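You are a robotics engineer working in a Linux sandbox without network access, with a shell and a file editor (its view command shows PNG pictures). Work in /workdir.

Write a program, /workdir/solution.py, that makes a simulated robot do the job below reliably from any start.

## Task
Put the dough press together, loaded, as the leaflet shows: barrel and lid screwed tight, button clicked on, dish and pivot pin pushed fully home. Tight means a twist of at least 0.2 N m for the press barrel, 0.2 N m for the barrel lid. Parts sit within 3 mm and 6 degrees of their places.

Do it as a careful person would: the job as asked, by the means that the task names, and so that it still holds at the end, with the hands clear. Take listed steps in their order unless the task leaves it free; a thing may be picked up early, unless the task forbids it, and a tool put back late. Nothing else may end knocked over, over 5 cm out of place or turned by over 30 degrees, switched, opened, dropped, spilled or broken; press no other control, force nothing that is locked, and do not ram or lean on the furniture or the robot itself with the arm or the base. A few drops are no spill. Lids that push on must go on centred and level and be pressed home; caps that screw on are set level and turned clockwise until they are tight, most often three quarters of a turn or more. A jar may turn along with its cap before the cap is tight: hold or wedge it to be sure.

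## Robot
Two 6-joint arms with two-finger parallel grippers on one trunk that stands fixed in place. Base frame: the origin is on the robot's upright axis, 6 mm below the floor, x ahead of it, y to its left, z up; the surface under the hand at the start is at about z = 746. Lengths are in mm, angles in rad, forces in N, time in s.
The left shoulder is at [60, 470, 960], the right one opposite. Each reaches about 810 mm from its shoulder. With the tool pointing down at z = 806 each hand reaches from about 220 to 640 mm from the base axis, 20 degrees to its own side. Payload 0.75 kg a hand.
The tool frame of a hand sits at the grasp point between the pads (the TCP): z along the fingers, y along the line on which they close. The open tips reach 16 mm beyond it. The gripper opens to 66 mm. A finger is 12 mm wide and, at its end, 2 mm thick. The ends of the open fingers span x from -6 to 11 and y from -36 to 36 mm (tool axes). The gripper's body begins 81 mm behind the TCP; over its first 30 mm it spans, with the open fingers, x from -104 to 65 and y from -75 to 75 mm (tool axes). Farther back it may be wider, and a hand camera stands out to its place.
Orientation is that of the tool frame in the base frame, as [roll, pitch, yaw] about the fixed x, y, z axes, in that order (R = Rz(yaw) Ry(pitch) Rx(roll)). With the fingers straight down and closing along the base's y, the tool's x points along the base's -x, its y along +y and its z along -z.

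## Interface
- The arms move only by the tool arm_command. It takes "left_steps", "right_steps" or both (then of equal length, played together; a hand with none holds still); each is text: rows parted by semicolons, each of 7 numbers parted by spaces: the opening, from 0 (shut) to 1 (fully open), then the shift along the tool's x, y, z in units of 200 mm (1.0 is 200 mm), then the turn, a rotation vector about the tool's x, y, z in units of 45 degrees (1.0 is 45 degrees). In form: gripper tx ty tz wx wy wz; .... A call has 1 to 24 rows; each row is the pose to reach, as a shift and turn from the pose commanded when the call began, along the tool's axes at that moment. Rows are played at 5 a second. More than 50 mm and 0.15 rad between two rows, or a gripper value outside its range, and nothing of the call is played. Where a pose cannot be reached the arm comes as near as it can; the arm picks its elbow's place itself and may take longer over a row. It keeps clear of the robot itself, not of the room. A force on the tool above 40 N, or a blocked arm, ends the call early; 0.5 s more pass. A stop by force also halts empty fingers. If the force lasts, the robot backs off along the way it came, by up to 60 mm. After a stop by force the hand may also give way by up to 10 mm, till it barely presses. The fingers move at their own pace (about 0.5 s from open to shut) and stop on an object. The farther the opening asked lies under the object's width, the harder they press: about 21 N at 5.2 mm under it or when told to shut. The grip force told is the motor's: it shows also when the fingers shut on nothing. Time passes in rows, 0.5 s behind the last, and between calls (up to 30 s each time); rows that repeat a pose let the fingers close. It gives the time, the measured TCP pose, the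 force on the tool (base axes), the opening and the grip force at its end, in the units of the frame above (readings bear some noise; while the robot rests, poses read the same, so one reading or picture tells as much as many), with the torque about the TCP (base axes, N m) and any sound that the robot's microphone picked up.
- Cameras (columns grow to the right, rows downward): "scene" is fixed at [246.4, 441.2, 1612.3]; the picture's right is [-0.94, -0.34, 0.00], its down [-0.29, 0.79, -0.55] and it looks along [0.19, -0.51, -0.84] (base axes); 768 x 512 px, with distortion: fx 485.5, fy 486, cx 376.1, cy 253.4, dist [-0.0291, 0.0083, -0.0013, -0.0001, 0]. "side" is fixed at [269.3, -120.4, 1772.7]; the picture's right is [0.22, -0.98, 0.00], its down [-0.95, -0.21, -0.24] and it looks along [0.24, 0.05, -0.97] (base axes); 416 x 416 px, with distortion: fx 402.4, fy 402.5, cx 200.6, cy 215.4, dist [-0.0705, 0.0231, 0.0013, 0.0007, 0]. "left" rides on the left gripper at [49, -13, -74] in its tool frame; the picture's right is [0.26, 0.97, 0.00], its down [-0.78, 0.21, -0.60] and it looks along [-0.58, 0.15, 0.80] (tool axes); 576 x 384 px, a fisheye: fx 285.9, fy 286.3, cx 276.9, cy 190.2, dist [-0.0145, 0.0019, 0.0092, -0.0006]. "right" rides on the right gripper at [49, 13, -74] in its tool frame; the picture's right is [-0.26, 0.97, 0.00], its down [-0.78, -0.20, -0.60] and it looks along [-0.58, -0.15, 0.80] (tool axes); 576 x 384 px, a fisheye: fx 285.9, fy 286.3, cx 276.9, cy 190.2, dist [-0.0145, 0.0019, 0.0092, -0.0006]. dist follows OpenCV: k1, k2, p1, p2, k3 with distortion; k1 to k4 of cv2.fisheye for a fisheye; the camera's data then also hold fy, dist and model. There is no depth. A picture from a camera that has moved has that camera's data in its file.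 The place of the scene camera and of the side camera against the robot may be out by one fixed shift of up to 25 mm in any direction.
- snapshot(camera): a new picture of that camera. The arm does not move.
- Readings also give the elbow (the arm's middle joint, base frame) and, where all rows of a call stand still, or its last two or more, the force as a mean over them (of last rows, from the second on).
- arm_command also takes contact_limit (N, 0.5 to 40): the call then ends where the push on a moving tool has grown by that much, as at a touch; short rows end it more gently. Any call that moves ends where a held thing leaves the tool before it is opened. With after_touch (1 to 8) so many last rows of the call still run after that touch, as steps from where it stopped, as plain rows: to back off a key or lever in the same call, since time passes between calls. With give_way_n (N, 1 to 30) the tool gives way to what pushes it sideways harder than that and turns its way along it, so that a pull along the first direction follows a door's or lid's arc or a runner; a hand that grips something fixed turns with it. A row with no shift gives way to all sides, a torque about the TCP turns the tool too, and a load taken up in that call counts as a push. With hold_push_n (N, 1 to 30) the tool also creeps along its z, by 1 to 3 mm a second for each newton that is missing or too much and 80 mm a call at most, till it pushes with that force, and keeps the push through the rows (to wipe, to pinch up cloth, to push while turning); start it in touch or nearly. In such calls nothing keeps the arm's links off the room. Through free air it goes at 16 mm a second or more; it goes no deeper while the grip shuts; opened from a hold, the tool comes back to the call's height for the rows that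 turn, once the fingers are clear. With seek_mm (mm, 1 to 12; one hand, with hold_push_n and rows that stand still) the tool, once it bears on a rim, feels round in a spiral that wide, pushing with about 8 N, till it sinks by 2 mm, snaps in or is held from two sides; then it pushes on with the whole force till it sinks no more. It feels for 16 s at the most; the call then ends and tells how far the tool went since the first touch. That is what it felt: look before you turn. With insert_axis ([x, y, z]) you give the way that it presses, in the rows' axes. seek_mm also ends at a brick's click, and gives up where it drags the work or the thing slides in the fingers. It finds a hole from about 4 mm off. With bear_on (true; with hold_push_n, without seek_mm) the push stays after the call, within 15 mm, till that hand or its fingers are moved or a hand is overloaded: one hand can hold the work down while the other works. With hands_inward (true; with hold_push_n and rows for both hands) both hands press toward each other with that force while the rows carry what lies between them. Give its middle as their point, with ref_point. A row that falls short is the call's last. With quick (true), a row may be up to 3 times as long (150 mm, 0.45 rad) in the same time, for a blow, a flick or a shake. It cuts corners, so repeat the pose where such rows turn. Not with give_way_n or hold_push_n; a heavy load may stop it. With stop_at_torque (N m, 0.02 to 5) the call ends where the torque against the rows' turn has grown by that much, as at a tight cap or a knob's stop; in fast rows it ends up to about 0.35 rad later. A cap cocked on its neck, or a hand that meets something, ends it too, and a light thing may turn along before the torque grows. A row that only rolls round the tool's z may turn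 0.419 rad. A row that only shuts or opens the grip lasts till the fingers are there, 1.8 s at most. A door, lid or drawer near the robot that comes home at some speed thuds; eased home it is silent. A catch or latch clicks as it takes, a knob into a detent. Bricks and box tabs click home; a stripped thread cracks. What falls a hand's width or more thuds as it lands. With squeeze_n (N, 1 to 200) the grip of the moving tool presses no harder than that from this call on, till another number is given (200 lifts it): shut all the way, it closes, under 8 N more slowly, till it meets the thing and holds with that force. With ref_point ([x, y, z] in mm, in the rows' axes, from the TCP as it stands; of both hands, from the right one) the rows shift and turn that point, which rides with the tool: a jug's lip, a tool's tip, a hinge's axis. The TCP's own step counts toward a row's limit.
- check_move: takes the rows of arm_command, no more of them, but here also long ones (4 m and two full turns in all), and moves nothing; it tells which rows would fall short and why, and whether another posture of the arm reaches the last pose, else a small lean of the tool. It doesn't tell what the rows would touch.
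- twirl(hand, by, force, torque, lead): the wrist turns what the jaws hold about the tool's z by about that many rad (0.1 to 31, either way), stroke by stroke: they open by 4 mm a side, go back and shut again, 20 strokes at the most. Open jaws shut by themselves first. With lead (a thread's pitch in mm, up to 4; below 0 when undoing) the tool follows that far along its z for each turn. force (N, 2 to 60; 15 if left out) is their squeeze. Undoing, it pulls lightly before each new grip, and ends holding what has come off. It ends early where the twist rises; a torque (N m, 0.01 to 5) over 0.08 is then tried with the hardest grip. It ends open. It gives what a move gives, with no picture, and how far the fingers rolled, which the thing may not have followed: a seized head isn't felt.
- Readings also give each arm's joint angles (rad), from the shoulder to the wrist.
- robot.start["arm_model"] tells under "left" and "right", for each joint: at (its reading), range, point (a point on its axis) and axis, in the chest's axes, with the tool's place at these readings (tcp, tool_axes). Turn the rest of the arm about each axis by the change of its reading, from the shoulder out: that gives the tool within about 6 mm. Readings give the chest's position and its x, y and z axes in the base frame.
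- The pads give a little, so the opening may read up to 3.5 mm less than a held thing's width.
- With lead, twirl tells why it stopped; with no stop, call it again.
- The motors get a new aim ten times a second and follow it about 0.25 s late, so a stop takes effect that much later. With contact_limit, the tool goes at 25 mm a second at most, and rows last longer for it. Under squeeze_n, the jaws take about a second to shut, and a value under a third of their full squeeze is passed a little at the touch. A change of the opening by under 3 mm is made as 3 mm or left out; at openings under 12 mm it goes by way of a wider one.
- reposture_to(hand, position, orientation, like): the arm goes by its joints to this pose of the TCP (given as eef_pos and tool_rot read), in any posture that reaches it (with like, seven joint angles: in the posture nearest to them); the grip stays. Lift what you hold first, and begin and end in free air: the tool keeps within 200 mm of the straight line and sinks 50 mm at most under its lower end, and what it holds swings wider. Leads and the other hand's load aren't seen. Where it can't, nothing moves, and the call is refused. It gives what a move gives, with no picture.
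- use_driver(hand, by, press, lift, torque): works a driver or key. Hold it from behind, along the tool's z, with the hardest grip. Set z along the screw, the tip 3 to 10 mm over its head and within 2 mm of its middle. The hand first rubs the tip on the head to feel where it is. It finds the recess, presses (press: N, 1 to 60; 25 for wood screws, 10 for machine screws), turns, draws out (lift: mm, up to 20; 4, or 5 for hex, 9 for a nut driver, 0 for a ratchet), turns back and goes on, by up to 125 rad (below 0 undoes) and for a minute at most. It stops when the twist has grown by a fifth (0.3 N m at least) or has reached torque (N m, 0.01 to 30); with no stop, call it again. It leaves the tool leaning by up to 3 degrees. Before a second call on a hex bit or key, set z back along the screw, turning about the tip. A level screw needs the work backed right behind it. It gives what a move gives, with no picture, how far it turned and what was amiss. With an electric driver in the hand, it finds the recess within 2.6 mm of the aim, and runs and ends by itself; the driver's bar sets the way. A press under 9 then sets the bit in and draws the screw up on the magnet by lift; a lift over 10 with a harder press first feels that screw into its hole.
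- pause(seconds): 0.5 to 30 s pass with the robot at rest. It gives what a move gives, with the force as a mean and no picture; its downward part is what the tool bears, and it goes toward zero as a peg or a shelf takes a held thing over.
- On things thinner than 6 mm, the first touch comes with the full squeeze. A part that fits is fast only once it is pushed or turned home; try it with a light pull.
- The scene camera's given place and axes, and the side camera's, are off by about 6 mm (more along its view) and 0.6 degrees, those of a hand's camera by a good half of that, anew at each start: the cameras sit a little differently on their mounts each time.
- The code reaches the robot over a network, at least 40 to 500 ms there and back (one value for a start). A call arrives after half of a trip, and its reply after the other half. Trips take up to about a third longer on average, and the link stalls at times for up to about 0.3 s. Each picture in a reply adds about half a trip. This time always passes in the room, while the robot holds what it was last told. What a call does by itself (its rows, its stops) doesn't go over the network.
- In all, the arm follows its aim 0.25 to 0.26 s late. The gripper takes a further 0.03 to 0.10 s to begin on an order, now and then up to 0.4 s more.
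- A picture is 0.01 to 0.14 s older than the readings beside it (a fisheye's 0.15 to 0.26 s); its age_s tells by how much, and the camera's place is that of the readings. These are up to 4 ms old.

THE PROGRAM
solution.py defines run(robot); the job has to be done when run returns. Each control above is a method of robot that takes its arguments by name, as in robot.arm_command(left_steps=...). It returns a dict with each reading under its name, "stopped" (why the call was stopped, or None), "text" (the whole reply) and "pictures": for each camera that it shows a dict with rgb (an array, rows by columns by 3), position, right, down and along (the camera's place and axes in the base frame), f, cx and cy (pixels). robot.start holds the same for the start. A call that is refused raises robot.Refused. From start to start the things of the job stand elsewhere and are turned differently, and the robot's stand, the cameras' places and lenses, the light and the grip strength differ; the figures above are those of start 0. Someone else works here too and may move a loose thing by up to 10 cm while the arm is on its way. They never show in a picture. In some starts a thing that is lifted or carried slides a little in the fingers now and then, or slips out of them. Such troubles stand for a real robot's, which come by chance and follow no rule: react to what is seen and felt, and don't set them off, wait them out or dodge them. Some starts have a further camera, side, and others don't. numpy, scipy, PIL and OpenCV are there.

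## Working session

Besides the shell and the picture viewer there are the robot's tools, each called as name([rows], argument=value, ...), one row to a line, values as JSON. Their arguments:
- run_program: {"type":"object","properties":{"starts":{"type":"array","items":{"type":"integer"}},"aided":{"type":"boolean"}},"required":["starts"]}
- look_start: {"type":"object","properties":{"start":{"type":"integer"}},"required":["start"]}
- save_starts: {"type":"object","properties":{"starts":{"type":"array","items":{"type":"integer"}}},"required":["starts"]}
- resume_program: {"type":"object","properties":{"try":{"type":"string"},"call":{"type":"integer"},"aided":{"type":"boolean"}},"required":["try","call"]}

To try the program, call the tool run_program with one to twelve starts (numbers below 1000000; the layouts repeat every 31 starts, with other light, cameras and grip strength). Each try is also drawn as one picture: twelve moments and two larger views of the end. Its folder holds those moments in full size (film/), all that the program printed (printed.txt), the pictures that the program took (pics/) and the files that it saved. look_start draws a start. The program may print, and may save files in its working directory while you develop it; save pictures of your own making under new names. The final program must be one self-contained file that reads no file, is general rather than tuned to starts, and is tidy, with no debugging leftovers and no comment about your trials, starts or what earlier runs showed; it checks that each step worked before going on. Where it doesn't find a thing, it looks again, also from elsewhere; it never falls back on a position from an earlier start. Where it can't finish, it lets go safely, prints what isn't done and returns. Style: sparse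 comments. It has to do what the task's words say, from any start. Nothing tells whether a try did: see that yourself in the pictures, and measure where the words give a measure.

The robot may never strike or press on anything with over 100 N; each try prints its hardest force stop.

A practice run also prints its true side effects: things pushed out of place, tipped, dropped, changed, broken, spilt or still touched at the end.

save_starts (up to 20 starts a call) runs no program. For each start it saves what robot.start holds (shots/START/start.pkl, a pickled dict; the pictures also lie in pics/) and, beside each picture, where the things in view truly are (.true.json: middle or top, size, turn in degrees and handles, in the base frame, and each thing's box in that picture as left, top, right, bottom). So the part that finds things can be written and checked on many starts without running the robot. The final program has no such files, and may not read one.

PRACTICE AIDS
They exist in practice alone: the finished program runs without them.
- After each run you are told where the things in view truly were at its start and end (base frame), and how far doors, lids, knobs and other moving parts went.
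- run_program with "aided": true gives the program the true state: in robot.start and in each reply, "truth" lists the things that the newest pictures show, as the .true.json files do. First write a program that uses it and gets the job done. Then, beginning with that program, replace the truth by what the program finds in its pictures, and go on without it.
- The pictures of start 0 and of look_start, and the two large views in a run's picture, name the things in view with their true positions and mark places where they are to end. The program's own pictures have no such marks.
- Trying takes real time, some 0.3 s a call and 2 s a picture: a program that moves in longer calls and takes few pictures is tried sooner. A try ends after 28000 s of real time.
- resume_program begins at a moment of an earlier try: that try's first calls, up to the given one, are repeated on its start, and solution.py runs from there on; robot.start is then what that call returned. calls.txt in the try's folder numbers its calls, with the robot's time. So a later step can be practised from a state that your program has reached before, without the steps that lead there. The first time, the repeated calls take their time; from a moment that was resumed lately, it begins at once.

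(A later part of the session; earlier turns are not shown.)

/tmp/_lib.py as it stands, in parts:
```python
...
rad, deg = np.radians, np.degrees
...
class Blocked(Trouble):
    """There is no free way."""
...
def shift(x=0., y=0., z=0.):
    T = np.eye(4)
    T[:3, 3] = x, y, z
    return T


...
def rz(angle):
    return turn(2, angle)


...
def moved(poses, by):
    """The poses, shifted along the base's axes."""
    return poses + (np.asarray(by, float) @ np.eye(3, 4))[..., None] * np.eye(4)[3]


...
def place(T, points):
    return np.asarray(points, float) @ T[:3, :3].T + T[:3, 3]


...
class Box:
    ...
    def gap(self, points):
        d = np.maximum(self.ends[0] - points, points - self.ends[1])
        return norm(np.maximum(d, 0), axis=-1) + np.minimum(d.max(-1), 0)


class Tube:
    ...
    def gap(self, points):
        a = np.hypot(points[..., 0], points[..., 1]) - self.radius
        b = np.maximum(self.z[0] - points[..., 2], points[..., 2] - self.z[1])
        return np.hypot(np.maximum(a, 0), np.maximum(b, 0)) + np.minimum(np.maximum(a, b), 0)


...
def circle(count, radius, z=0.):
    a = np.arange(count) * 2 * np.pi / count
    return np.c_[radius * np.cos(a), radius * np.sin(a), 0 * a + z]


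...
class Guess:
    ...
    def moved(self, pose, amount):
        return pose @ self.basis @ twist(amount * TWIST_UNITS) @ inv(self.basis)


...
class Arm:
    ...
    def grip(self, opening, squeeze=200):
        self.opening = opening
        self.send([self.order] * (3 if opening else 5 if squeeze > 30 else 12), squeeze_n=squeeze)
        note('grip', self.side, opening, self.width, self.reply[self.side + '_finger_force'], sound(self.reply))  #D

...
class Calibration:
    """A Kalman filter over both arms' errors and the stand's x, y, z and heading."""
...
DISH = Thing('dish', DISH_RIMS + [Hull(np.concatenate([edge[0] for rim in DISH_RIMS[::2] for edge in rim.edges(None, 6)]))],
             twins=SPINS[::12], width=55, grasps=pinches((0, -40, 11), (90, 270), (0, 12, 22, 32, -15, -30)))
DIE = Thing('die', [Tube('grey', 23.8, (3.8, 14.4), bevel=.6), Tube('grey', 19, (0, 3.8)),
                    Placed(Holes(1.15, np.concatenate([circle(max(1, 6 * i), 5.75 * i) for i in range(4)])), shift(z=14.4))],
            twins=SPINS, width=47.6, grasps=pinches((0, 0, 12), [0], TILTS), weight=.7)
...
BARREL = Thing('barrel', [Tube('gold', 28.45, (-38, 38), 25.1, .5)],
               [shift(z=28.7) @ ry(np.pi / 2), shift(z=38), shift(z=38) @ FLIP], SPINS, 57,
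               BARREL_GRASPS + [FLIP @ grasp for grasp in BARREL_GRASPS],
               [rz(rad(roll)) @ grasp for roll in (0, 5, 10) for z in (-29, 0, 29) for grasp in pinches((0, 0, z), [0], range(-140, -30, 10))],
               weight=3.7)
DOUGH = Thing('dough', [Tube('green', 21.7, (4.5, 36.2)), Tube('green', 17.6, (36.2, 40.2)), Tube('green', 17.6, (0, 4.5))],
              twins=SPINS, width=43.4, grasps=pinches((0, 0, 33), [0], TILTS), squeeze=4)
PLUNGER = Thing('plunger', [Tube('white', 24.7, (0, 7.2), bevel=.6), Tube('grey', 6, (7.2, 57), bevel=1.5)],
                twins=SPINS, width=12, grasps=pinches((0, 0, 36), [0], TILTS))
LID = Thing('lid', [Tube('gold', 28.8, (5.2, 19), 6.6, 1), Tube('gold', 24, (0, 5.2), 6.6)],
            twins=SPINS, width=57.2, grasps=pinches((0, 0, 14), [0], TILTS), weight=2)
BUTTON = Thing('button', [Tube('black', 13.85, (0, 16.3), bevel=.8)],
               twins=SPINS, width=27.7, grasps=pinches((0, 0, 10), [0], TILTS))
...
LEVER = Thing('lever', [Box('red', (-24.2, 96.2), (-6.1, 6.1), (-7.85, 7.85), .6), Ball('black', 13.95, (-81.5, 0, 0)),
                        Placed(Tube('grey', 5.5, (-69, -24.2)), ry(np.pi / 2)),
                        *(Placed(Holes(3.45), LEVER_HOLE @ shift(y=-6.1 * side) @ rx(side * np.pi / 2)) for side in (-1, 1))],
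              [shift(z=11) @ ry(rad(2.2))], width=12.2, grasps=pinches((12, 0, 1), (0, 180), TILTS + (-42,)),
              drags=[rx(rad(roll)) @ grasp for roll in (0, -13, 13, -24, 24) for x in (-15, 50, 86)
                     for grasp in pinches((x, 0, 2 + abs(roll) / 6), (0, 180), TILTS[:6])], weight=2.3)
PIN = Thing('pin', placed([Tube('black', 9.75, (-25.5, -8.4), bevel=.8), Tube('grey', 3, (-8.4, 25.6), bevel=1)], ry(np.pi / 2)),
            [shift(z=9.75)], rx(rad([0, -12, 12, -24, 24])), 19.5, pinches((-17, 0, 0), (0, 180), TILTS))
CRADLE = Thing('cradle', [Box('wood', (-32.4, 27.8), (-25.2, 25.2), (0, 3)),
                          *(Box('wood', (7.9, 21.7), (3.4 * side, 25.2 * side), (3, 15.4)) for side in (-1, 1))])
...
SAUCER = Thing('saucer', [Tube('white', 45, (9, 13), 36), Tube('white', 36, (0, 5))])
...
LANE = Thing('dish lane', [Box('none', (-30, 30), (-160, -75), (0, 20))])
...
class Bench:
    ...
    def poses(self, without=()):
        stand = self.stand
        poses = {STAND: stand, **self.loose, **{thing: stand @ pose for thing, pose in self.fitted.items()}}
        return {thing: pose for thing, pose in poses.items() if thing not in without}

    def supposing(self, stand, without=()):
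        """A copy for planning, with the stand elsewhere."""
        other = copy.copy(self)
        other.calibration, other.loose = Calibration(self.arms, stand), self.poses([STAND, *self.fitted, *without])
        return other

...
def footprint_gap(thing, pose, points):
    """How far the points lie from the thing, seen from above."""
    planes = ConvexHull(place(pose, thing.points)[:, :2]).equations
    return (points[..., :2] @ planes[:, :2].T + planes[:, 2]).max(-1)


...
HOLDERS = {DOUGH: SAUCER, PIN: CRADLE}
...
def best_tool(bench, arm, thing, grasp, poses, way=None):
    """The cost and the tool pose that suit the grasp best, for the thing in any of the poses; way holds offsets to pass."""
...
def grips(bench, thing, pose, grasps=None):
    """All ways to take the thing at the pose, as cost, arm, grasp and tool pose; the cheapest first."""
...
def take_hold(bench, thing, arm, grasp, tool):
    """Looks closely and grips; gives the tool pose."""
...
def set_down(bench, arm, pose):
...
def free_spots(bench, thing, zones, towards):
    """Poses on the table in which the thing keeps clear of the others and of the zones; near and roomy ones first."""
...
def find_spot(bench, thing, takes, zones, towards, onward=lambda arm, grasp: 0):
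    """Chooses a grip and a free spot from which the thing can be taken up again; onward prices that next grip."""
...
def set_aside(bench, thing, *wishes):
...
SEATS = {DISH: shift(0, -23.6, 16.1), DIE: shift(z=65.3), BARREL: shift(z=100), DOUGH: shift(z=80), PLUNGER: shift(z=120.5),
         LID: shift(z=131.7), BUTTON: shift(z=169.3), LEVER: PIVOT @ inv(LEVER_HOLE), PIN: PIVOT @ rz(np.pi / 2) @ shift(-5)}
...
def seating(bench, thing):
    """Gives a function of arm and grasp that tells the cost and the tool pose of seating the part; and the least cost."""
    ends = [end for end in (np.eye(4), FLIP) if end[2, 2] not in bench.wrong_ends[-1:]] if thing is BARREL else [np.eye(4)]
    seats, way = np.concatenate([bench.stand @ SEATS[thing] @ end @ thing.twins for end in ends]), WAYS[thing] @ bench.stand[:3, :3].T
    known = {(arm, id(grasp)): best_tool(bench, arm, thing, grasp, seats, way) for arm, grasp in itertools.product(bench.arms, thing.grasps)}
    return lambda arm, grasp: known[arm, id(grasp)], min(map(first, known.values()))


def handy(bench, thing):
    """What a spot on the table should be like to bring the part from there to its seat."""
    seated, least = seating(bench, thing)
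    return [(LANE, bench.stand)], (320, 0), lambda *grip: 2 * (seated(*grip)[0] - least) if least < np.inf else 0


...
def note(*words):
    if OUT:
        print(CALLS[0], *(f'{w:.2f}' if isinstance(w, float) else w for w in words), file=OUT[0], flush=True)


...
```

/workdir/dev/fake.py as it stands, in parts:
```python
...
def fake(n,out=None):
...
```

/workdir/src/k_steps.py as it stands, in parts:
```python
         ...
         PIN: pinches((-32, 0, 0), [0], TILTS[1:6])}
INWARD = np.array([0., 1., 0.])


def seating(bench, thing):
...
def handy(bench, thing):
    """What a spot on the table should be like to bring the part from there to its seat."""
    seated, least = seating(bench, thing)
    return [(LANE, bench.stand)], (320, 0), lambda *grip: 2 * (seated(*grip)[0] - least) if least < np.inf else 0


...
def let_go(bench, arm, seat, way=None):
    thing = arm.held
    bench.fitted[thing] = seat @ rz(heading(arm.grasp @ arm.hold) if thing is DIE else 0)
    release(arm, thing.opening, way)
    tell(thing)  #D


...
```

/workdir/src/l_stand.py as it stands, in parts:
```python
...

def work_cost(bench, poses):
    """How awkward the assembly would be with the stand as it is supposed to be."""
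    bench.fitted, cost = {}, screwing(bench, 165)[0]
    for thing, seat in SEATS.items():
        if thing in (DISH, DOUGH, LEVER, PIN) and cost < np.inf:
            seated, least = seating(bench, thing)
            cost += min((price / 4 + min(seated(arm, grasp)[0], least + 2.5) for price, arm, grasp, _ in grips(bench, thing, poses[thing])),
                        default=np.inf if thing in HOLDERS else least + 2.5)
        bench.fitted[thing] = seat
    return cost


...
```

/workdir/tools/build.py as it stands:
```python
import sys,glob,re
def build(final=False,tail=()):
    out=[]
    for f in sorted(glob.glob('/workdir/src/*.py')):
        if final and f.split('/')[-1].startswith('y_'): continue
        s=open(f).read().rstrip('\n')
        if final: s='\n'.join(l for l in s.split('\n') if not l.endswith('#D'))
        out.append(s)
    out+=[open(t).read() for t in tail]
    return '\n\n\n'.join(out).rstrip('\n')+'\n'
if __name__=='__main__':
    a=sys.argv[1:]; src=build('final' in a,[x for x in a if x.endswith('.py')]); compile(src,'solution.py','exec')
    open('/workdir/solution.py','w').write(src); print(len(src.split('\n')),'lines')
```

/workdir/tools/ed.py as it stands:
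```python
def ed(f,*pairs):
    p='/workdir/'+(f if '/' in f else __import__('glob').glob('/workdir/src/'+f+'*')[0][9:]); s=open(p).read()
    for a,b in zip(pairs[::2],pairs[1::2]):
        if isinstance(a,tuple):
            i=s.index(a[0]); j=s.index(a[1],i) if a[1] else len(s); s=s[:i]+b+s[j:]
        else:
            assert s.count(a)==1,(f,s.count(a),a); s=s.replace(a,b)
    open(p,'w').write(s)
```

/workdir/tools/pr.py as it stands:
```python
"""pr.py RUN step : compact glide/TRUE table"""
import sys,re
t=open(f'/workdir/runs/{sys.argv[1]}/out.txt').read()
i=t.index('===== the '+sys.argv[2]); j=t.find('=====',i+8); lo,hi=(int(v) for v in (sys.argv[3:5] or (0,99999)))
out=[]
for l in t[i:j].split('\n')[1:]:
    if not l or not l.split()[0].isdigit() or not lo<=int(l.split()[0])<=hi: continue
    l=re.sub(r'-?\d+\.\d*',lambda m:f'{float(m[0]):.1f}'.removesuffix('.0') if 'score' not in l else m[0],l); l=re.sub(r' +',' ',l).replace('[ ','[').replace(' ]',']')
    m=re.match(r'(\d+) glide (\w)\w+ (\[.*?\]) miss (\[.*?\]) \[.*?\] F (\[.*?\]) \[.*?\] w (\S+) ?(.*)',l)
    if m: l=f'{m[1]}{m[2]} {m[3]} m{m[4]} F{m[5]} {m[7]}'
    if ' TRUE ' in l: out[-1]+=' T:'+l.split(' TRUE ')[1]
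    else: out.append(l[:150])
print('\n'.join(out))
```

resume_program(try="039_start4", call=571, aided=true)

```text
start 4: the program ran to its end; ended at 1600 s after 316 calls; force stops 0; side effects: none; picture: runs/040_start4/film.png
truly, at the start (base frame, mm): dough press stand middle [474.0, 119.0, 835.0], turned -156.0 degrees; catch dish middle [423.0, 331.0, 740.0], turned 158.0 degrees; noodle die middle [318.0, 210.0, 739.0], turned 140.0 degrees; dough roll middle [557.0, 281.0, 757.0], turned -96.0 degrees; plunger middle [332.0, -106.0, 760.0], turned 17.0 degrees; press lever middle [610.0, -126.0, 743.0], turned -89.0 degrees; pivot pin middle [327.0, -196.0, 746.0], turned -101.0 degrees; press barrel middle [648.0, 35.0, 761.0], turned -93.0 degrees; barrel lid middle [464.0, -76.0, 741.0], turned 65.0 degrees; thrust button middle [377.0, -46.0, 740.0], turned 82.0 degrees; pin cradle middle [324.0, -197.0, 740.0], turned -100.0 degrees; dough saucer middle [557.0, 281.0, 738.0], turned -96.0 degrees
truly, at the end (base frame, mm): dough press stand middle [395.0, 32.0, 835.0], turned -106.0 degrees; catch dish middle [367.0, 65.0, 755.0], turned 74.0 degrees; noodle die middle [406.0, 53.0, 804.0], turned -109.0 degrees; dough roll middle [345.0, 73.0, 773.0], turned 72.0 degrees; plunger middle [596.0, 30.0, 747.0], turned -172.0 degrees; press lever middle [368.0, 50.0, 770.0], turned -109.0 degrees; pivot pin middle [327.0, -196.0, 746.0], turned -101.0 degrees; press barrel middle [544.0, 88.0, 761.0], turned 180.0 degrees; barrel lid middle [528.0, 10.0, 741.0], turned 128.0 degrees; thrust button middle [391.0, 14.0, 802.0], turned -43.0 degrees; folded teal t-shirt middle [560.0, 522.0, 761.0]; folded grey t-shirt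 middle [554.0, 517.0, 741.0]; pink tray middle [339.0, -550.0, 747.0], turned -96.0 degrees; dough saucer middle [557.0, 281.0, 738.0], turned -96.0 degrees; pin cradle middle [324.0, -197.0, 740.0], turned -100.0 degrees; blue tiffin tin middle [547.0, -478.0, 753.0], turned -6.0 degrees
Gave up because the lever is not to be seen. Not done: the lever, the pin.
```

```bash
cd /workdir && python3 tools/pr.py 040_start4 lever 0 660 | cut -c1-200 | head -90
```

```text
571 DRAW lever right [-30.3 -17.5 0] cost 1.6
573 travel left [380 440 961.6] q [-0.1 -0.2 2.1 -0 1 -0.1] vias 0 miss [-0.3 -0.7 -1.4] w 10 
575 travel right [600.8 -205.7 796.4] q [0.5 0.9 1 -0.1 1 -1.1] vias 0 miss [1 -1 -0.9] w 65.9 
576 fit ['lever'] score 0.88 n 185 moved [-1.61 0.96 1.43] [-0.19 0.06 -0.35]
577r [600 -204.7 792] m[0.5 -1.1 -1] F[-13 -7.7 1.2] 
578r [607 -204.6 761.8] m[-0.7 0 2] F[-12 -5.2 3] 
579r [608.8 -204.6 754] m[0.6 0.1 -0.5] F[-13.1 -5.1 3.2] 
580 grip right 0 11.8 23.3 
581r [578.5 -222.1 755] m[0.1 -1 -0.7] F[12.8 6.8 -6.3] 
583 grip right 30.2 30 0 
584r [568.9 -222.7 798.3] m[1 -0 2.1] F[10.6 5.9 -4.4] 
584 FETCH lever right tilt 30 cost 5.2 seat 2.4 0.1
586 travel right [581 -161 795.4] q [0.4 1 1 0.6 1.1 1.6] vias 0 miss [-0.6 0.3 0.1] w 65.9 
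587 fit ['lever'] score 0.80 n 162 moved [3.04 0.43 1.53] [-0.1 0.13 -0.47]
588r [583.9 -160.6 790.9] m[0.4 -0.8 0.1] F[-13.8 -4.5 2.6] 
589r [583.9 -160.6 759.9] m[0.8 0.1 0.5] F[-10.3 -4.1 3.6] 
590r [583.9 -160.6 751.9] m[0.2 -0.3 0.5] F[-9.2 -3.9 3.4] 
591 grip right 0 11.5 22.9 
592r [583.9 -160.6 796.9] m[-0.3 2.1 1.9] F[12.9 4.1 -6.7] 
593 held lever score 0.89 0.65 n 138 moved [-0.51 -0.15 0.] [0.85 -0.28 0.67]
594 travel right [412.2 91.5 964] q [1 0.9 0.6 0.2 1.2 2.7] vias 1 miss [-0 2 -1.4] w 11.5 
595r [412.2 91.5 940] m[0.5 -0 0.3] F[12.2 17.7 -0.4] 
596 held lever score 0.76 0.55 n 120 moved [-0.12 -0.12 1.03] [0.21 -0.36 0.1]
596 fit ['stand'] score 0.95 n 38 moved [-0.09 -3.19 -0.47] [-0.05 0.24 0.2]
597r [411.6 83.2 940.4] m[0.3 1 -0.5] F[11.9 15.8 -0.6] 
598 held lever score 0.73 0.52 n 116 moved [0.01 -0.01 0.15] [-0.05 -0.2 -0.05]
598 fit ['stand'] score 0.98 n 49 moved [0.05 -3.06 -0.17] [-0.03 0.3 0.06]
599r [410.7 78.3 940.8] m[0.3 -0.1 0.7] F[11.6 15.9 -0.5] 
600r [410.1 76.4 940.8] m[0.8 0.6 1.4] F[9.3 12.9 -3.2]  T:lever [-41.4 1.7 201] yaw 0 tilt 1 [186 216]
601r [409.2 72.8 940.8] m[-0.2 1.1 1.2] F[4 7.6 -5.9] 
601 feed 21.4 [0 -0 0.7] [0 0 0] T:lever [-38 0.5 201] yaw 0 tilt 1 [185 216]
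602r [408.3 69.5 940.8] m[-0.2 1.3 1.2] F[9.6 14.5 -1.4] 
602 feed 18.1 [-0.4 0.1 1.1] [0 0 0] T:lever [-35.6 -1.9 201] yaw 2 tilt 1 [186 216]
603r [407.5 66.3 940.8] m[-0.4 -0.2 0.3] F[9.5 14.4 -1.5] 
603 feed 13.2 [-0.4 0.1 0.7] [0 0 0] T:lever [-30.5 -1.5 200] yaw 1 tilt 1 [185 214]
604r [406.2 61.6 940.8] m[-0.4 -0.4 -0.2] F[10.1 14 -0.9] 
604 feed 8.2 [-0.4 0.1 0.2] [0 0 0] T:lever [-25.2 -2 199] yaw 1 tilt 1 [185 214]
605r [404.9 56.8 940.8] m[-1.2 -0.4 0.7] F[10.3 12.8 -1.6] 
605 feed 3 [-1.2 0.3 1.1] [0 0 0] T:lever [-19.8 -2.6 200] yaw 1 tilt 1 [186 215]
606r [403.2 50.3 938.8] m[-0.5 1.1 1.5] F[11.4 16.6 -1.2]  T:lever [-15.7 -2.4 199] yaw 2 tilt 1 [184 214]
607r [402.9 49.3 936.8] m[-0.3 2 4] F[11.7 17.1 -1.1]  T:lever [-15.7 -2.4 199] yaw 2 tilt 1 [184 215]
608r [402.9 49.3 934.8] m[-0.1 1.8 6.4] F[12.1 15.8 0.4]  T:lever [-15.7 -2.4 200] yaw 1 tilt 2 [184 216]
609r [403.2 50.3 931.8] m[-1 1.1 2.5] F[2.2 3.6 2.3]  T:lever [-15.4 -3.4 193] yaw 2 tilt 1 [178 208]
611 grip right 30.2 30.7 0 
612r [400.9 51.2 979] m[-0.9 -0.2 -0.5] F[-0.9 -1.8 -5.2]  T:lever [12.6 -35.9 38] yaw -3 tilt 90 [22 53]
613 travel right [380 -440 961.6] q [0.1 -0.2 2.1 -0 1 0.1] vias 0 miss [0.2 -0.5 1.6] w 30.7 
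614 travel left [322.2 117.7 975.8] q [-1.1 -0 2.2 1.1 0.5 -1.5] vias 0 miss [-0 -0.5 -6.1] w 65.9 
615 fit ['stand'] score 0.90 n 98 moved [2.56 -4.16 -0.38] [0.15 0.08 -0.35]
615 fit ['lever'] score 0.36 n 49 moved [1.04 3.48 2.08] [0.63 -0.18 0.04]
616 travel left [314.3 83.2 975.8] q [-1.3 0.2 1.9 1 0.9 -1.7] vias 0 miss [0.2 0.3 -5.2] w 65.9 
617 fit ['stand'] score 0.88 n 95 moved [-0.44 -1.73 0.91] [0.03 0.06 0.09]
617 fit ['lever'] score 0.18 n 28 moved [0.88 2.69 4.29] [1.29 -0.35 -0.12]
618 travel left [380 440 961.5] q [-0.1 -0.2 2.1 -0 1 -0.1] vias 0 miss [0.2 -1.1 -0.9] w 65.9 
619 travel right [310.7 43.7 981.4] q [1.4 0.5 1.4 -0.9 1 1.4] vias 0 miss [0.3 -1.6 0.3] w 65.5 
620 fit ['stand'] score 0.92 n 135 moved [-0.99 -0.16 0.43] [0.13 0.1 -0.13]
620 fit ['lever'] score 0.15 n 26 moved [-0.05 -0.35 0.4] [2.32 -0.64 -0.23]
620 TROUBLE Trouble('the lever is not in its place') lay_lever_in>inspect>unfit
621l [380 440 961.5] m[-0.4 -0.9 -1.6] F[7.6 -1.9 0.6] 
622r [310.7 43.7 981.4] m[0.3 -1.7 0.3] F[-1.4 -9 0.4] 
623 travel right [380 -440 961.5] q [0.1 -0.2 2.1 -0 1 0.1] vias 0 miss [-0.1 -0.5 0.7] w 65.5 
624 travel left [247.2 67.3 907.1] q [-1.4 0.2 2 0.9 0.8 -1.7] vias 0 miss [0.9 1.6 -4.9] w 65.9 
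625 fit ['stand'] score 0.54 n 395 moved [-0.07 -0.89 0.36] [-0.08 0.05 -0.08]
625 calibration 0.4 [-0.9 0.8 0.1 5.3 1.8 -3.8 0 -0.1 -0.3 -0.1 -0.2 -0.4 -0.7 -0.4 0 -0] [404.9 56 731.5 -183.9]
626 travel left [379.9 186 907.1] q [-0.5 0.2 2 -1 0.8 1.8] vias 0 miss [0.4 -0.6 -1.3] w 65.9 
627 fit ['stand'] score 0.58 n 399 moved [-0.44 0.3 -0.27] [-0.1 -0.02 -0.19]
627 calibration 0.4 [-0.9 0.7 0.1 5.3 1.8 -3.8 0 -0.1 -0.3 -0.1 -0.2 -0.4 -0.7 -0.4 0 -0] [404.6 56.2 731.5 -184.2]
628 travel left [374.5 146.3 1008.3] q [-0.8 0.1 1.6 -0.1 1.1 1.2] vias 1 miss [-0.5 -0.2 -4.9] w 65.9 
629 fit ['stand'] score 0.65 n 431 moved [0.18 -1.34 -0.6] [-0.29 0.2 0.]
629 calibration 3.4 [-0.9 0.8 0.1 5.3 1.9 -3.8 0 -0.1 -0.4 -0.1 -0.2 -0.5 -0.7 -0.4 0.1 -0] [404.8 55.8 731.6 -184]
630 travel left [380 440 961.6] q [-0.1 -0.2 2.1 -0 1 -0.1] vias 0 miss [-0.2 1.3 -0.8] w 65.9 
631 travel right [390.2 -128.9 913.5] q [0.6 0.3 1.9 0.9 0.8 -1.6] vias 0 miss [0.6 1.4 0.4] w 65.5 
632 fit ['stand'] score 0.71 n 425 moved [0.54 -0.25 0.05] [-0.05 -0.04 0.02]
632 calibration 0.4 [0.3 -0 -0.2 0.8 -0.2 6.1 0 -0.1 -0.5 -0.4 0.5 0.5 -0.2 -0 -0.2 0] [405 55.7 731.6 -184]
633 travel right [244.5 -15.7 913.5] q [1.4 0.3 1.8 -0.8 0.8 1.5] vias 0 miss [-0.6 -1.3 -0.9] w 65.5 
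634 fit ['stand'] score 0.56 n 415 moved [1.5 0.54 0.65] [0.23 0.03 -0.37]
634 calibration 5 [0.3 0.1 -0.2 0.9 -0.2 6 0 -0.1 -0.7 -0.5 0.6 0.5 -0.3 -0 -0.2 0] [405.4 55.9 731.5 -184.1]
635 travel right [446.4 -134.5 957.1] q [0.7 0.3 1.5 -0 1 -0] vias 0 miss [-1.1 0.3 -0.2] w 65.5 
637 travel right [280.6 -106.2 994.6] q [1 0.2 1.5 -0 1.4 -0] vias 0 miss [2.1 -1.2 0.7] w 65.5 
639 travel right [281.1 -226.3 1000.5] q [0.8 -0 1.8 0 1.4 0.3] vias 0 miss [0.4 0.2 1.6] w 65.5 
641 travel right [463.7 -231.8 981] q [0.6 0.3 1.4 -0.1 1.3 0.2] vias 0 miss [-1.1 -1.2 -0.9] w 65.5 
643 travel right [464.1 -374.4 981] q [0.2 0.1 1.7 -0 1.2 0.2] vias 0 miss [-2.1 -0.3 0.4] w 65.5 
645 travel right [282.9 -374.1 1000.5] q [0.4 -0.3 2.1 0 1.4 0.3] vias 0 miss [-0.6 0 -1.5] w 65.5 
647 travel right [380 -440 961.5] q [0.1 -0.2 2.1 -0 1 0.1] vias 0 miss [-1.9 0.6 -1.1] w 65.5 
648 travel left [280.6 105.1 986.4] q [-1 0.2 1.5 -0.1 1.4 -0] vias 0 miss [-1.3 1.9 -3] w 65.9 
650 travel left [280.9 225.6 992.3] q [-0.8 -0 1.8 -0.1 1.4 -0.3] vias 0 miss [0.3 1.1 -0.3] w 65.9 
652 travel left [465.4 230.6 973] q [-0.5 0.3 1.4 -0 1.2 -0.3] vias 0 miss [-1 -0.1 -2.9] w 65.9 
654 travel left [466.1 373.7 973] q [-0.2 0.1 1.7 -0 1.1 -0.2] vias 0 miss [1.4 -0.9 -0.6] w 65.9 
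656 travel left [283 373.4 992.3] q [-0.4 -0.3 2.1 -0.1 1.4 -0.3] vias 0 miss [0.5 0.3 0.7] w 65.9 
657 fit ['lever'] score 0.24 n 53 moved [-12. 6.02 0.62] [0.14 -0.05 1.66]
657 fit ['lever'] score 0.18 n 19 moved [-0.03 -0.18 0.38] [0. 0. 0.12]
```

View /workdir/runs/040_start4/film.png

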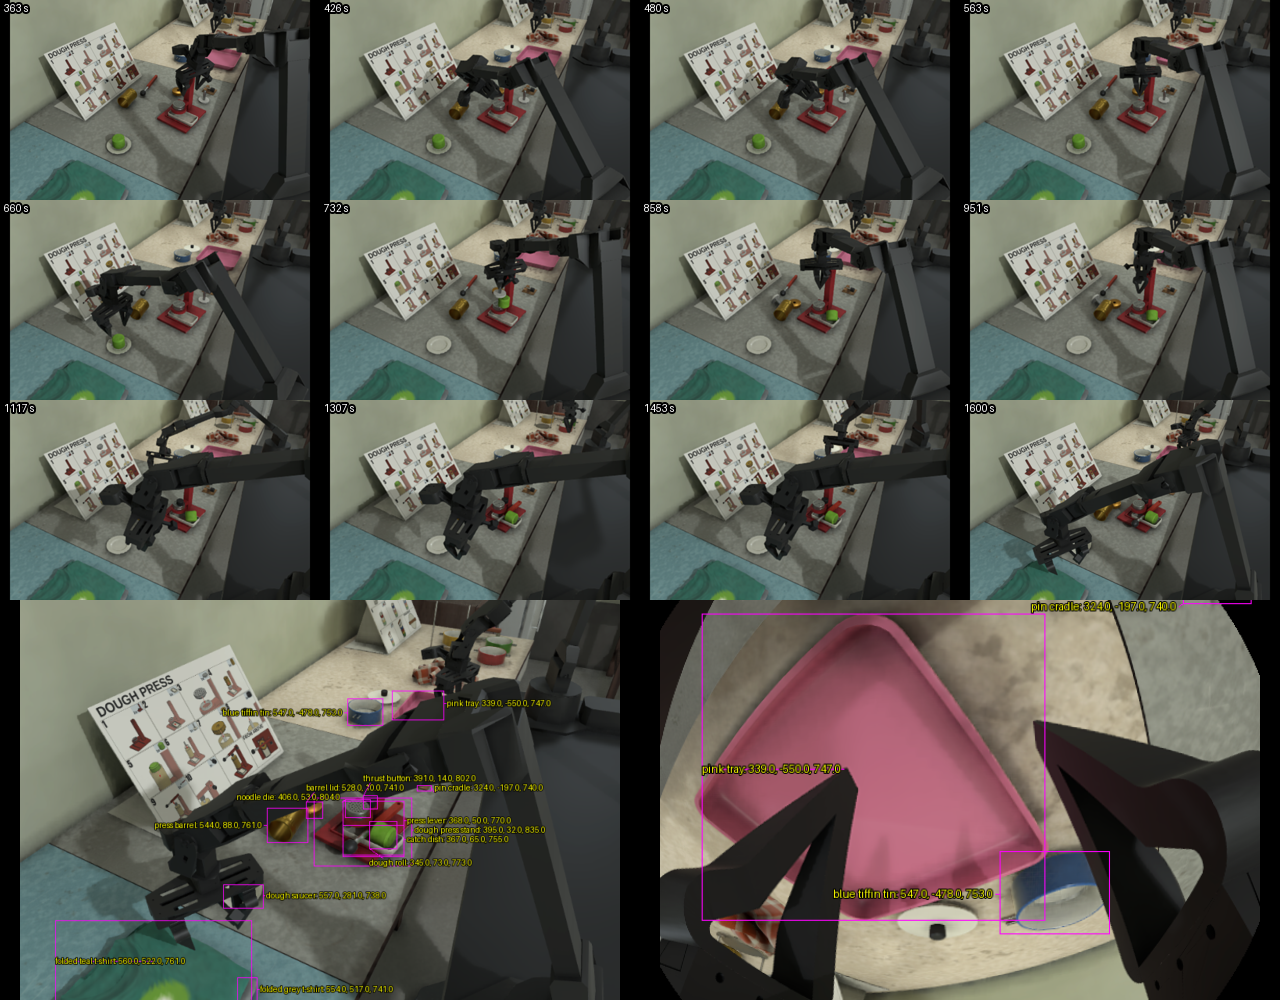

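```bash
cd /workdir
python3 dev/plan_all.py | cut -c1-230 | sort -n
```

```text
0 ok 12+17s sim 845 [410  45 -92] S ~die ~bar ~lid S T . dis(l-0 0.1) die(l15 0.3) ~bar bar(r-125 3.4) ~bar ~bar bar(r55 3.4) dou(l-12 0.1) plu(r30 0.6) ~lid lid(l30 0.5) but(l-32 0.4) ~lev lev(r30 2.4) pin(r-12 0.3)
1 ok 7+12s sim 728 [410  75 -64] S ~lev T . ~die dis(l-0 0.1) die(l15 0.3) bar(l-55 1.3) ~bar bar(l-135 0.7) dou(l-0 0.0) plu(l-12 0.1) lid(l-22 0.2) but(r-32 0.6) ~lev lev(l-22 0.3) pin(r-22 0.2)
2 ok 4+16s sim 761 [410  45 -54] T ~die ~plu . dis(l-0 0.1) die(l15 0.3) <bar bar(l55 1.1) ~bar bar(r-135 1.0) dou(l-12 0.1) plu(r-22 0.3) lid(r30 0.6) but(l-12 0.1) <lev ~lev lev(l-12 0.1) pin(r-12 0.3)
3 ok 4+14s sim 691 [390  75 -90] T ~plu ~but . dis(l-0 0.1) die(l15 0.3) bar(l-135 0.7) ~bar bar(l65 1.5) dou(l-0 0.0) plu(l-0 0.0) ~lid lid(l-0 0.0) but(l-12 0.1) <lev lev(l-42 1.5) pin(r-22 0.3)
4 ok 4+16s sim 756 [ 409   62 -101] S ~lid ~but . dis(l-0 0.1) die(l15 0.3) <bar bar(l-125 1.0) ~bar bar(l45 0.7) dou(l-0 0.1) plu(l-22 0.2) ~lid lid(l-12 0.1) but(r30 0.6) <lev ~lev lev(l30 0.4) pin(r-12 0.3)
5 ok 8+13s sim 778 [417  55 -41] S ~but S ~bar S . dis(l15 0.5) die(l15 0.3) bar(l125 1.5) ~bar bar(l45 0.7) dou(l-12 0.1) plu(l-12 0.1) lid(r30 0.7) but(l-12 0.1) ~lev lev(l-12 0.1) pin(r-22 0.2)
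6 ok 5+14s sim 751 [390  45 -47] T ~die ~bar . ~plu dis(l-0 0.1) die(l15 0.3) bar(l-125 1.1) ~bar bar(l45 0.7) dou(l-12 0.1) plu(r-22 0.2) lid(r30 0.5) but(r-22 0.2) ~lev lev(l-0 0.1) pin(r-12 0.2)
7 no place to move the lever to @lay_lever_in>fetch>set_aside>find_spot 5+13s sim 622 [410  45 -53] T ~bar ~lid . dis(l-0 0.1) die(l15 0.3) bar(l45 0.7) ~bar bar(l-135 0.7) dou(l-12 0.1) plu(r-22 0.3) lid(l-32 0.4) but(l-42 0.7) <
8 ok 21+13s sim 857 [390  15 -74] S ~lev S ~lid ~but T ~bar ~plu . dis(l-0 0.1) die(l15 0.3) bar(l-135 0.7) ~bar bar(l45 0.7) dou(l-12 0.1) plu(l-12 0.1) lid(r15 0.5) but(r-22 0.2) ~lev lev(r30 1.2) pin(r-12 0.2)
9 ok 6+12s sim 650 [368 -24 -98] S S . dis(l-0 0.1) die(l-22 0.3) <bar bar(l45 0.8) ~bar bar(l-135 0.8) dou(l-12 0.2) plu(l-12 0.2) lid(r-12 0.2) but(l-22 0.2) lev(r15 0.5) pin(r-12 0.3)
10 ok 6+12s sim 675 [390  15 -73] T ~dis ~plu . dis(l-0 0.1) die(l15 0.3) bar(l-125 1.1) ~bar bar(l45 0.7) dou(l-12 0.1) plu(r-22 0.2) lid(r15 0.5) but(l-12 0.1) lev(r30 1.2) pin(r-0 0.4)
11 ok 6+11s sim 679 [390 -15 -73] T ~dis ~die ~plu . dis(l-0 0.1) die(r15 0.3) bar(l45 0.8) ~bar bar(l-135 0.8) dou(l-12 0.2) plu(l-12 0.2) lid(r15 0.2) but(r-12 0.1) lev(r15 0.7) pin(r-12 0.2)
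12 ok 10+17s sim 834 [ 396   67 -125] S ~die ~bar ~lid S ~plu ~lid . dis(l15 0.4) die(l-12 0.6) bar(l-125 1.0) ~bar bar(l55 1.0) dou(l-0 0.1) plu(l-22 0.2) ~lid lid(l-12 0.1) but(l-22 0.2) ~lev lev(l15 0.2) pin(r-0 1.0)
13 ok 6+21s sim 771 [410  45 -66] T ~dis ~die ~plu . dis(l-0 0.1) die(l15 0.3) <bar bar(r55 1.4) ~bar bar(r-125 1.4) dou(l-12 0.1) plu(l-22 0.2) lid(r-42 0.7) but(r-32 0.4) <lev ~lev lev(l-42 1.5) pin(r-12 0.2)
14 ok 6+15s sim 812 [413  81 -52] S ~plu S ~die ~bar . ~but dis(l-0 0.1) die(l15 0.3) bar(l55 1.1) ~bar bar(l-135 0.7) dou(l-0 0.0) plu(r-32 0.5) lid(r-42 0.7) but(l-12 0.1) <lev ~lev lev(l-32 0.7) pin(r-22 0.2)
15 ok 9+16s sim 815 [360  36 -53] T ~dis ~lid ~but S ~bar ~plu . dis(l-0 0.1) die(l15 0.3) bar(r-135 0.7) ~bar bar(r45 0.7) dou(l-0 0.0) plu(l-0 0.0) lid(r30 0.4) but(l-0 0.1) <lev lev(r30 1.9) pin(r-12 0.2)
16 ok 6+13s sim 684 [375   1 -41] T S ~plu . dis(l15 1.1) die(l15 0.3) bar(l45 0.7) ~bar bar(l-135 0.7) dou(l-12 0.1) plu(r-12 0.1) lid(r15 0.2) but(l-12 0.1) lev(r30 1.5) pin(r-12 0.2)
17 ok 5+26s sim 744 [ 390   15 -101] T ~die ~bar ~lid . dis(l-0 0.1) die(l-22 0.3) ~bar bar(r-125 2.2) ~bar ~bar bar(r55 2.2) dou(l-12 0.1) plu(l-12 0.1) lid(r15 0.5) but(r-22 0.2) lev(r30 1.3) pin(r-12 0.3)
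18 no way to bring the barrel to its place @screw_barrel_on>fetch 3+6s sim 250 [422  80 -46] S . dis(l-0 0.1) die(l15 0.3) <bar <bar <bar <bar <bar
19 ok 11+15s sim 823 [372  28 -44] T ~dis ~die ~plu S ~bar S . dis(l-0 0.4) die(l15 0.3) bar(l45 0.7) ~bar bar(l-125 1.1) dou(l-12 0.1) plu(r-12 0.2) lid(r-22 0.3) but(r-22 0.2) ~lev lev(l-12 0.1) pin(r-12 0.2)
20 no place to move the lever to @lay_lever_in>fetch>set_aside>find_spot 6+12s sim 656 [428  83 -31] T ~bar ~plu ~but S ~die . dis(l15 0.4) die(l15 0.3) bar(l-135 0.7) ~bar bar(l55 1.1) dou(l-22 0.2) plu(r-32 0.5) lid(r-42 0.7) bu
21 ok 6+14s sim 744 [390  45 -44] T ~bar ~lid ~lev . dis(l-0 0.2) die(l15 0.3) bar(l-135 0.7) ~bar bar(l45 0.7) dou(l-0 0.1) plu(r-22 0.2) lid(r-32 0.4) but(r-22 0.2) ~lev lev(l-0 0.1) pin(r-12 0.2)
22 ok 11+13s sim 808 [429  85 -26] T ~bar ~but S ~plu S . dis(l15 0.5) die(l15 0.3) bar(l45 0.7) ~bar bar(l-125 1.0) dou(l-0 0.0) plu(l-0 0.1) lid(l-22 0.2) but(l-0 0.1) ~lev lev(l-0 0.1) pin(r-32 0.4)
23 ok 5+14s sim 710 [410  75 -35] T ~die . ~plu dis(l-0 0.3) die(l15 0.3) bar(l55 1.1) ~bar bar(l-125 1.1) dou(l-0 0.0) plu(l-12 0.1) lid(r-42 0.7) but(r-32 0.4) ~lev lev(l-0 0.1) pin(r-22 0.4)
24 ok 5+13s sim 594 [363  30 -93] S . dis(l15 0.4) die(l15 0.3) bar(l-125 1.0) ~bar bar(l45 0.7) dou(l-0 0.1) plu(r-12 0.2) lid(r-42 1.2) but(r-12 0.2) lev(r30 1.1) pin(r-12 0.3)
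25 ok 7+15s sim 745 [368  31 -47] T ~die ~bar S . dis(l-0 0.2) die(l15 0.3) bar(l-135 0.7) ~bar bar(l45 0.7) dou(l-0 0.1) plu(r-22 0.2) lid(r-22 0.3) but(l-12 0.1) ~lev lev(l-0 0.1) pin(r-12 0.2)
26 ok 11+15s sim 780 [ 352   46 -115] S T ~die ~but S S . dis(l-0 0.1) die(l15 0.3) bar(l45 0.7) ~bar bar(l-125 1.0) dou(l-0 0.1) plu(r-12 0.5) lid(r15 0.9) but(r-22 0.2) ~lev lev(l30 0.4) pin(r-12 0.3)
27 ok 3+14s sim 648 [409  45 -34] S . dis(l15 0.7) die(r-32 0.4) bar(l-125 1.1) ~bar bar(l45 0.7) dou(l-12 0.1) plu(l-12 0.1) lid(r30 0.5) but(l-12 0.1) ~lev lev(l-0 0.3) pin(r-22 0.2)
28 ok 21+12s sim 753 [439  81 -81] S ~dis ~lev T S . ~plu dis(l-0 0.1) die(l-22 0.3) bar(l45 0.7) ~bar bar(l-125 1.0) dou(l-12 0.1) plu(l-12 0.1) lid(l-22 0.2) but(r-42 0.9) lev(l-0 0.2) pin(r-22 0.3)
29 ok 18+13s sim 702 [ 359   57 -103] T ~bar ~plu S ~but . dis(l-0 0.1) die(l-22 0.3) bar(l55 1.0) ~bar bar(l-135 0.7) dou(l-0 0.0) plu(l-22 0.2) lid(l-32 0.5) but(r-22 0.2) lev(r30 1.6) pin(r-12 0.3)
30 ok 15+14s sim 701 [390  45 -78] S ~dis T . dis(l-0 0.1) die(l15 0.3) bar(l-135 0.7) ~bar bar(l45 0.7) dou(l-12 0.1) plu(r-22 0.3) lid(r-42 0.9) but(r-22 0.3) ~lev lev(r30 1.9) pin(r-12 0.2)
```

```bash
cd /workdir && python3 - <<'E'
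import sys; sys.path.insert(0,'tools')
from ed import ed
ed('j_hand',"HOLDERS = {DOUGH: SAUCER, PIN: CRADLE}\n","HOLDERS = {DOUGH: SAUCER, PIN: CRADLE}\nMOVABLE = (DISH, DIE, BARREL, PLUNGER, LID, BUTTON, LEVER)\n",
"towards, onward=lambda arm, grasp: 0):","towards, onward=None):",
"sorted(((onward(*grip), *grip) for grip","sorted(((onward(*grip) if onward else 0, *grip) for grip",
"""    if not plans:
        raise Blocked(f'no place""","""    if onward and not plans:
        return find_spot(bench, thing, takes, zones, towards)
    if not plans:
        raise Blocked(f'no place""",
("def draw_nearer","    tool = take_hold(bench, thing, arm, grasp, tool)\n    miss"),'''def draw_nearer(bench, thing):
    """Slides a thing out from where it cannot be lifted, after clearing its way."""
    pose, plans = bench.loose[thing], []
    takes = grips(bench, thing, pose, thing.drags)[:6]
    for step in np.concatenate([circle(12, length) for length in (35, 70, 110, 160)]) if takes else ():
        swept = place(pose, thing.points) + np.linspace(0, step, 8)[:, None]
        gaps = {other: footprint_gap(other, at, swept).min(1) for other, at in bench.poses([thing]).items()}
        near = [other for other, gap in gaps.items() if gap.min() < min(12, gap[0] - 1)]
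        if all(other in MOVABLE and other in bench.loose for other in near) and bench.ground.gap(swept[-1]).max() < 8:
            cleared = bench.supposing(bench.stand, near)
            later = min([grip[0] for grip in grips(cleared, thing, moved(pose, step))] + [20 + step[0] / 10]) + 4 * len(near)
            for _, arm, grasp, tool in takes:
                cost = sum(best_tool(cleared, arm, thing, grasp, [moved(tool @ inv(grasp), step * share)])[0] for share in (0, .5, 1))
                plans.append((cost / 3 + later + (2 * abs(step @ tool[:3, 1]) + norm(step)) / 150, arm, grasp, tool, step, near))
    cost, arm, grasp, tool, step, near = min(plans, key=first, default=[np.inf] * 6)
    if cost == np.inf:
        raise Blocked(f'the {thing.name} is out of reach')
    note('DRAW', thing.name, arm.side, step, 'cost', cost)  #D
    for other in near:
        zones = [(thing, moved(pose, step * share + margin)) for share in (0, .5, 1) for margin in circle(4, 20)]
        set_aside(bench, other, zones + [(LANE, bench.stand)], bench.loose[other][:2, 3])
''')
ed('k_steps',("    takes, wishes = [(0","\n\ndef fetch"),"    set_down(bench, arm, find_spot(bench, arm.held, [(0, arm, arm.grasp)], *handy(bench, arm.held))[1])\n")
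ed('l_stand',"if not thing.grasps or thing in HOLDERS]","if thing not in MOVABLE]")
E
python3 tools/build.py dev/t_run.py && python3 dev/plan_all.py 7 20 18 0 17 2| cut -c1-330
```

```text
2261 lines
7 no way to bring the lever to its place @lay_lever_in>fetch 5+21s sim 723 [410  45 -53] T ~bar ~lid . dis(l-0 0.1) die(l15 0.3) bar(l45 0.7) ~bar bar(l-135 0.7) dou(l-12 0.1) plu(r-22 0.3) lid(l-32 0.4) but(l-42 0.7) <lev ~lev ~lev ~lev ~lev
20 no way to bring the lever to its place @lay_lever_in>fetch 7+21s sim 787 [428  83 -31] T ~bar ~plu ~but S ~die . dis(l15 0.4) die(l15 0.3) bar(l-135 0.7) ~bar bar(l55 1.1) dou(l-22 0.2) plu(r-32 0.5) lid(r-42 0.7) but(r-32 0.6) ~lev ~lev ~lev ~lev ~lev
18 ok 3+17s sim 730 [422  80 -46] S . dis(l-0 0.1) die(l15 0.3) <bar <bar ~lid bar(r55 2.1) ~bar bar(l-135 0.7) dou(l-0 0.0) plu(r-32 0.5) lid(r-42 0.7) but(r-32 0.5) <lev ~lev lev(l-0 0.0) pin(r-22 0.3)
0 ok 13+18s sim 845 [410  45 -92] S ~die ~bar ~lid S T . dis(l-0 0.1) die(l15 0.3) ~bar bar(r-125 3.4) ~bar ~bar bar(r55 3.4) dou(l-12 0.1) plu(r30 0.6) ~lid lid(l30 0.5) but(l-32 0.4) ~lev lev(r30 2.4) pin(r-12 0.3)
17 ok 5+26s sim 744 [ 390   15 -101] T ~die ~bar ~lid . dis(l-0 0.1) die(l-22 0.3) ~bar bar(r-125 2.2) ~bar ~bar bar(r55 2.2) dou(l-12 0.1) plu(l-12 0.1) lid(r15 0.5) but(r-22 0.2) lev(r30 1.3) pin(r-12 0.3)
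2 ok 4+17s sim 761 [410  45 -54] T ~die ~plu . dis(l-0 0.1) die(l15 0.3) <bar bar(l55 1.1) ~bar bar(r-135 1.0) dou(l-12 0.1) plu(r-22 0.3) lid(r30 0.6) but(l-12 0.1) <lev ~lev lev(l-12 0.1) pin(r-12 0.3)
```

```bash
cd /workdir && grep -B4 -m1 "die is not where" runs/036_start4/out.txt runs/027_start1/out.txt | cut -c1-200; grep "LOCATE die" runs/036_start4/out.txt runs/027_start1/out.txt
```

```text
runs/036_start4/out.txt-143 ===== the die
runs/036_start4/out.txt-143 FETCH die left tilt 15.00 cost 0.40 seat 0.16 0.16
runs/036_start4/out.txt-144 travel left [321.05 207.84 797.68] q [-0.77  0.5   1.8  -0.08  1.07 -0.02] vias 0 miss [ 0.38 -0.92  1.33] w 65.90 
runs/036_start4/out.txt-145   fit ['die'] score 0.05 n 13 moved [ 3.21  2.56 -0.09] [-0.    0.    1.37]
runs/036_start4/out.txt:145 TROUBLE Trouble('the die is not where it was') seat_die>lower>fetch>pick>take_hold
--
runs/027_start1/out.txt-159 FETCH die left tilt 15.00 cost 0.57 seat 0.25 0.25
runs/027_start1/out.txt-160 travel right [ 380.  -440.   963.3] q [ 0.08 -0.18  2.11  0.05  1.05  0.21] vias 0 miss [1.21 1.09 1.35] w 65.90 
runs/027_start1/out.txt-161 travel left [254.46 100.52 798.77] q [-1.07  0.63  1.57 -0.01  1.2  -0.2 ] vias 0 miss [ 1.2  -0.34  0.73] w 65.90 
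runs/027_start1/out.txt-162   fit ['die'] score 0.06 n 17 moved [ 8.   -3.21 -0.09] [-0.    0.01  0.04]
runs/027_start1/out.txt:162 TROUBLE Trouble('the die is not where it was') seat_die>lower>fetch>pick>take_hold
runs/036_start4/out.txt:48 LOCATE die [316.59 212.36] merit 0.29 score 0.49 others [0.17 0.17]
runs/036_start4/out.txt:179 LOCATE die [386.69 187.08] merit 0.30 score 0.58 others [0.18 0.17]
runs/027_start1/out.txt:50 LOCATE die [282.67  42.2 ] merit 0.50 score 0.83 others [0.19 0.15]
runs/027_start1/out.txt:198 LOCATE die [286.64 166.69] merit 0.43 score 0.71 others [0.19 0.17]
```

View /workdir/v/m.png

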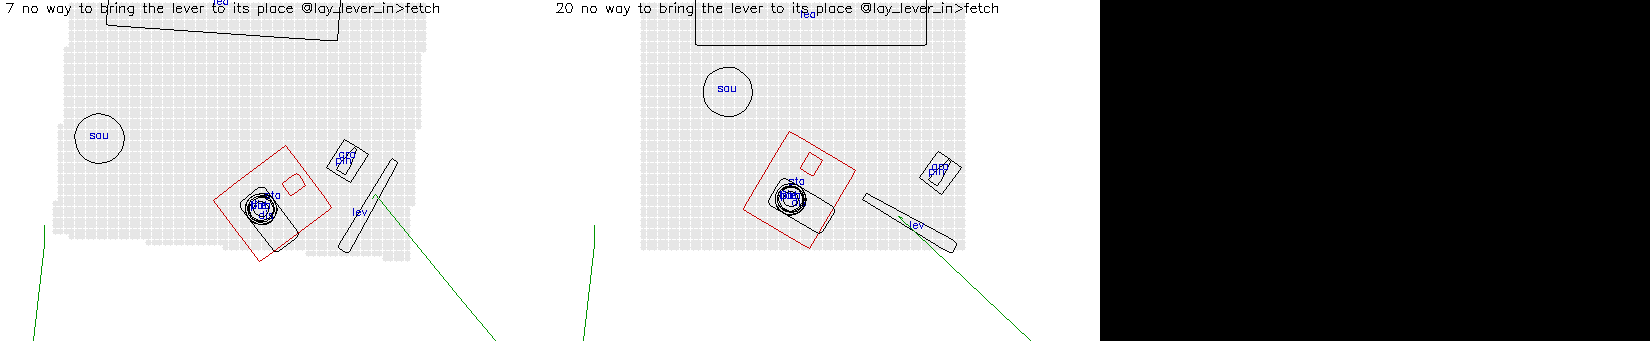

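```bash
cd /workdir && cat > dev/lev.py <<'E'
import sys; sys.path.insert(0,'/workdir/dev')
from fake import *
b=fake(9); b.loose={}
for t in list(SEATS)[:7]: b.fitted[t]=SEATS[t]
for x,y in ((390,0),(410,45),(428,83)):
  for yaw in (-110,-90,-70,-53,-31):
    b.calibration=Calibration(b.arms,shift(x,y,735)@rz(rad(yaw)))
    s,l=seating(b,LEVER)
    print(x,y,yaw,' | '.join(' '.join('%d%s:%.1f'%(round(deg(np.arctan2(g[2,0],-g[2,2]))),'fb'[int(g[1,1]<0)],s(a,g)[0]) for g in LEVER.grasps if s(a,g)[0]<(99 if a is b.right else .5)) for a in b.arms))
E
python3 dev/lev.py
```

```text
390 0 -110 -12f:0.3 -22f:0.3 15b:0.3 30b:0.4 | 30f:1.5
390 0 -90 -12f:0.2 -22f:0.3 15b:0.3 30b:0.4 | 15f:1.2 30f:1.1
390 0 -70 -12f:0.1 -22f:0.3 | 30f:1.0
390 0 -53 -12f:0.1 -22f:0.2 | 30f:1.3
390 0 -31 -12f:0.1 -22f:0.3 | 
410 45 -110 0f:0.3 -12f:0.2 -22f:0.3 0b:0.5 15b:0.2 30b:0.4 | 30f:1.9
410 45 -90 0f:0.3 -12f:0.1 -22f:0.3 0b:0.5 15b:0.3 30b:0.4 | 30f:2.0
410 45 -70 0f:0.2 -12f:0.1 -22f:0.3 | 
410 45 -53 0f:0.2 -12f:0.1 -22f:0.2 | 
410 45 -31 0f:0.2 -12f:0.1 -22f:0.3 | 
428 83 -110 0f:0.1 -12f:0.2 -22f:0.3 0b:0.3 15b:0.2 30b:0.4 | 
428 83 -90 0f:0.1 -12f:0.1 -22f:0.3 0b:0.4 15b:0.3 30b:0.4 | 
428 83 -70 0f:0.1 -12f:0.1 -22f:0.3 30b:0.5 | 
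428 83 -53 0f:0.0 -12f:0.1 -22f:0.3 | 
428 83 -31 0f:0.1 -12f:0.1 -22f:0.3 | 
```

```bash
cd /workdir && python3 - <<'E'
import sys; sys.path.insert(0,'tools')
from ed import ed
ed('l_stand',"def work_cost(bench, poses):",'''def can_pass_on(bench, thing):
    """Whether there is a spot on the table where both arms can take the thing."""
    return any(len({grip[1] for grip in grips(bench, thing, spot)}) == 2 for spot in free_spots(bench, thing, [], MIDWAY)[:40])


def work_cost(bench, poses):''',
("            cost += min((price / 4","        bench.fitted[thing] = seat"),'''            nearer = min(bench.arms, key=lambda arm: norm(arm.shoulder - poses[thing][:3, 3]))
            workable = any(seated(nearer, grasp)[0] < 3 for grasp in thing.grasps) or can_pass_on(bench, thing)
            detour = least + (2.5 if workable else 20)
            cost += min((price / 4 + min(seated(arm, grasp)[0], detour) for price, arm, grasp, _ in grips(bench, thing, poses[thing])),
                        default=np.inf if thing in HOLDERS else detour)
''')
ed('k_steps',"return [(LANE, bench.stand)], (320, 0), lambda","return [(LANE, bench.stand)] * (DISH not in bench.fitted), MIDWAY, lambda",
"INWARD = np.array([0., 1., 0.])\n","INWARD = np.array([0., 1., 0.])\nMIDWAY = (320, 0)\n")
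E
python3 tools/build.py dev/t_run.py && python3 dev/plan_all.py $(seq 0 61) | sort -n > /tmp/pa.txt; grep -v " ok " /tmp/pa.txt | cut -c1-330; grep -E "^(7|20) " /tmp/pa.txt; awk '{print $3}' /tmp/pa.txt | tr '\n' ' '; grep -o '~' /tmp/pa.txt | wc -l
```

```text
2270 lines
Still running in the background as job /tmp/bash_jobs.1000/f5a93eb1014e (pid 7390).
```

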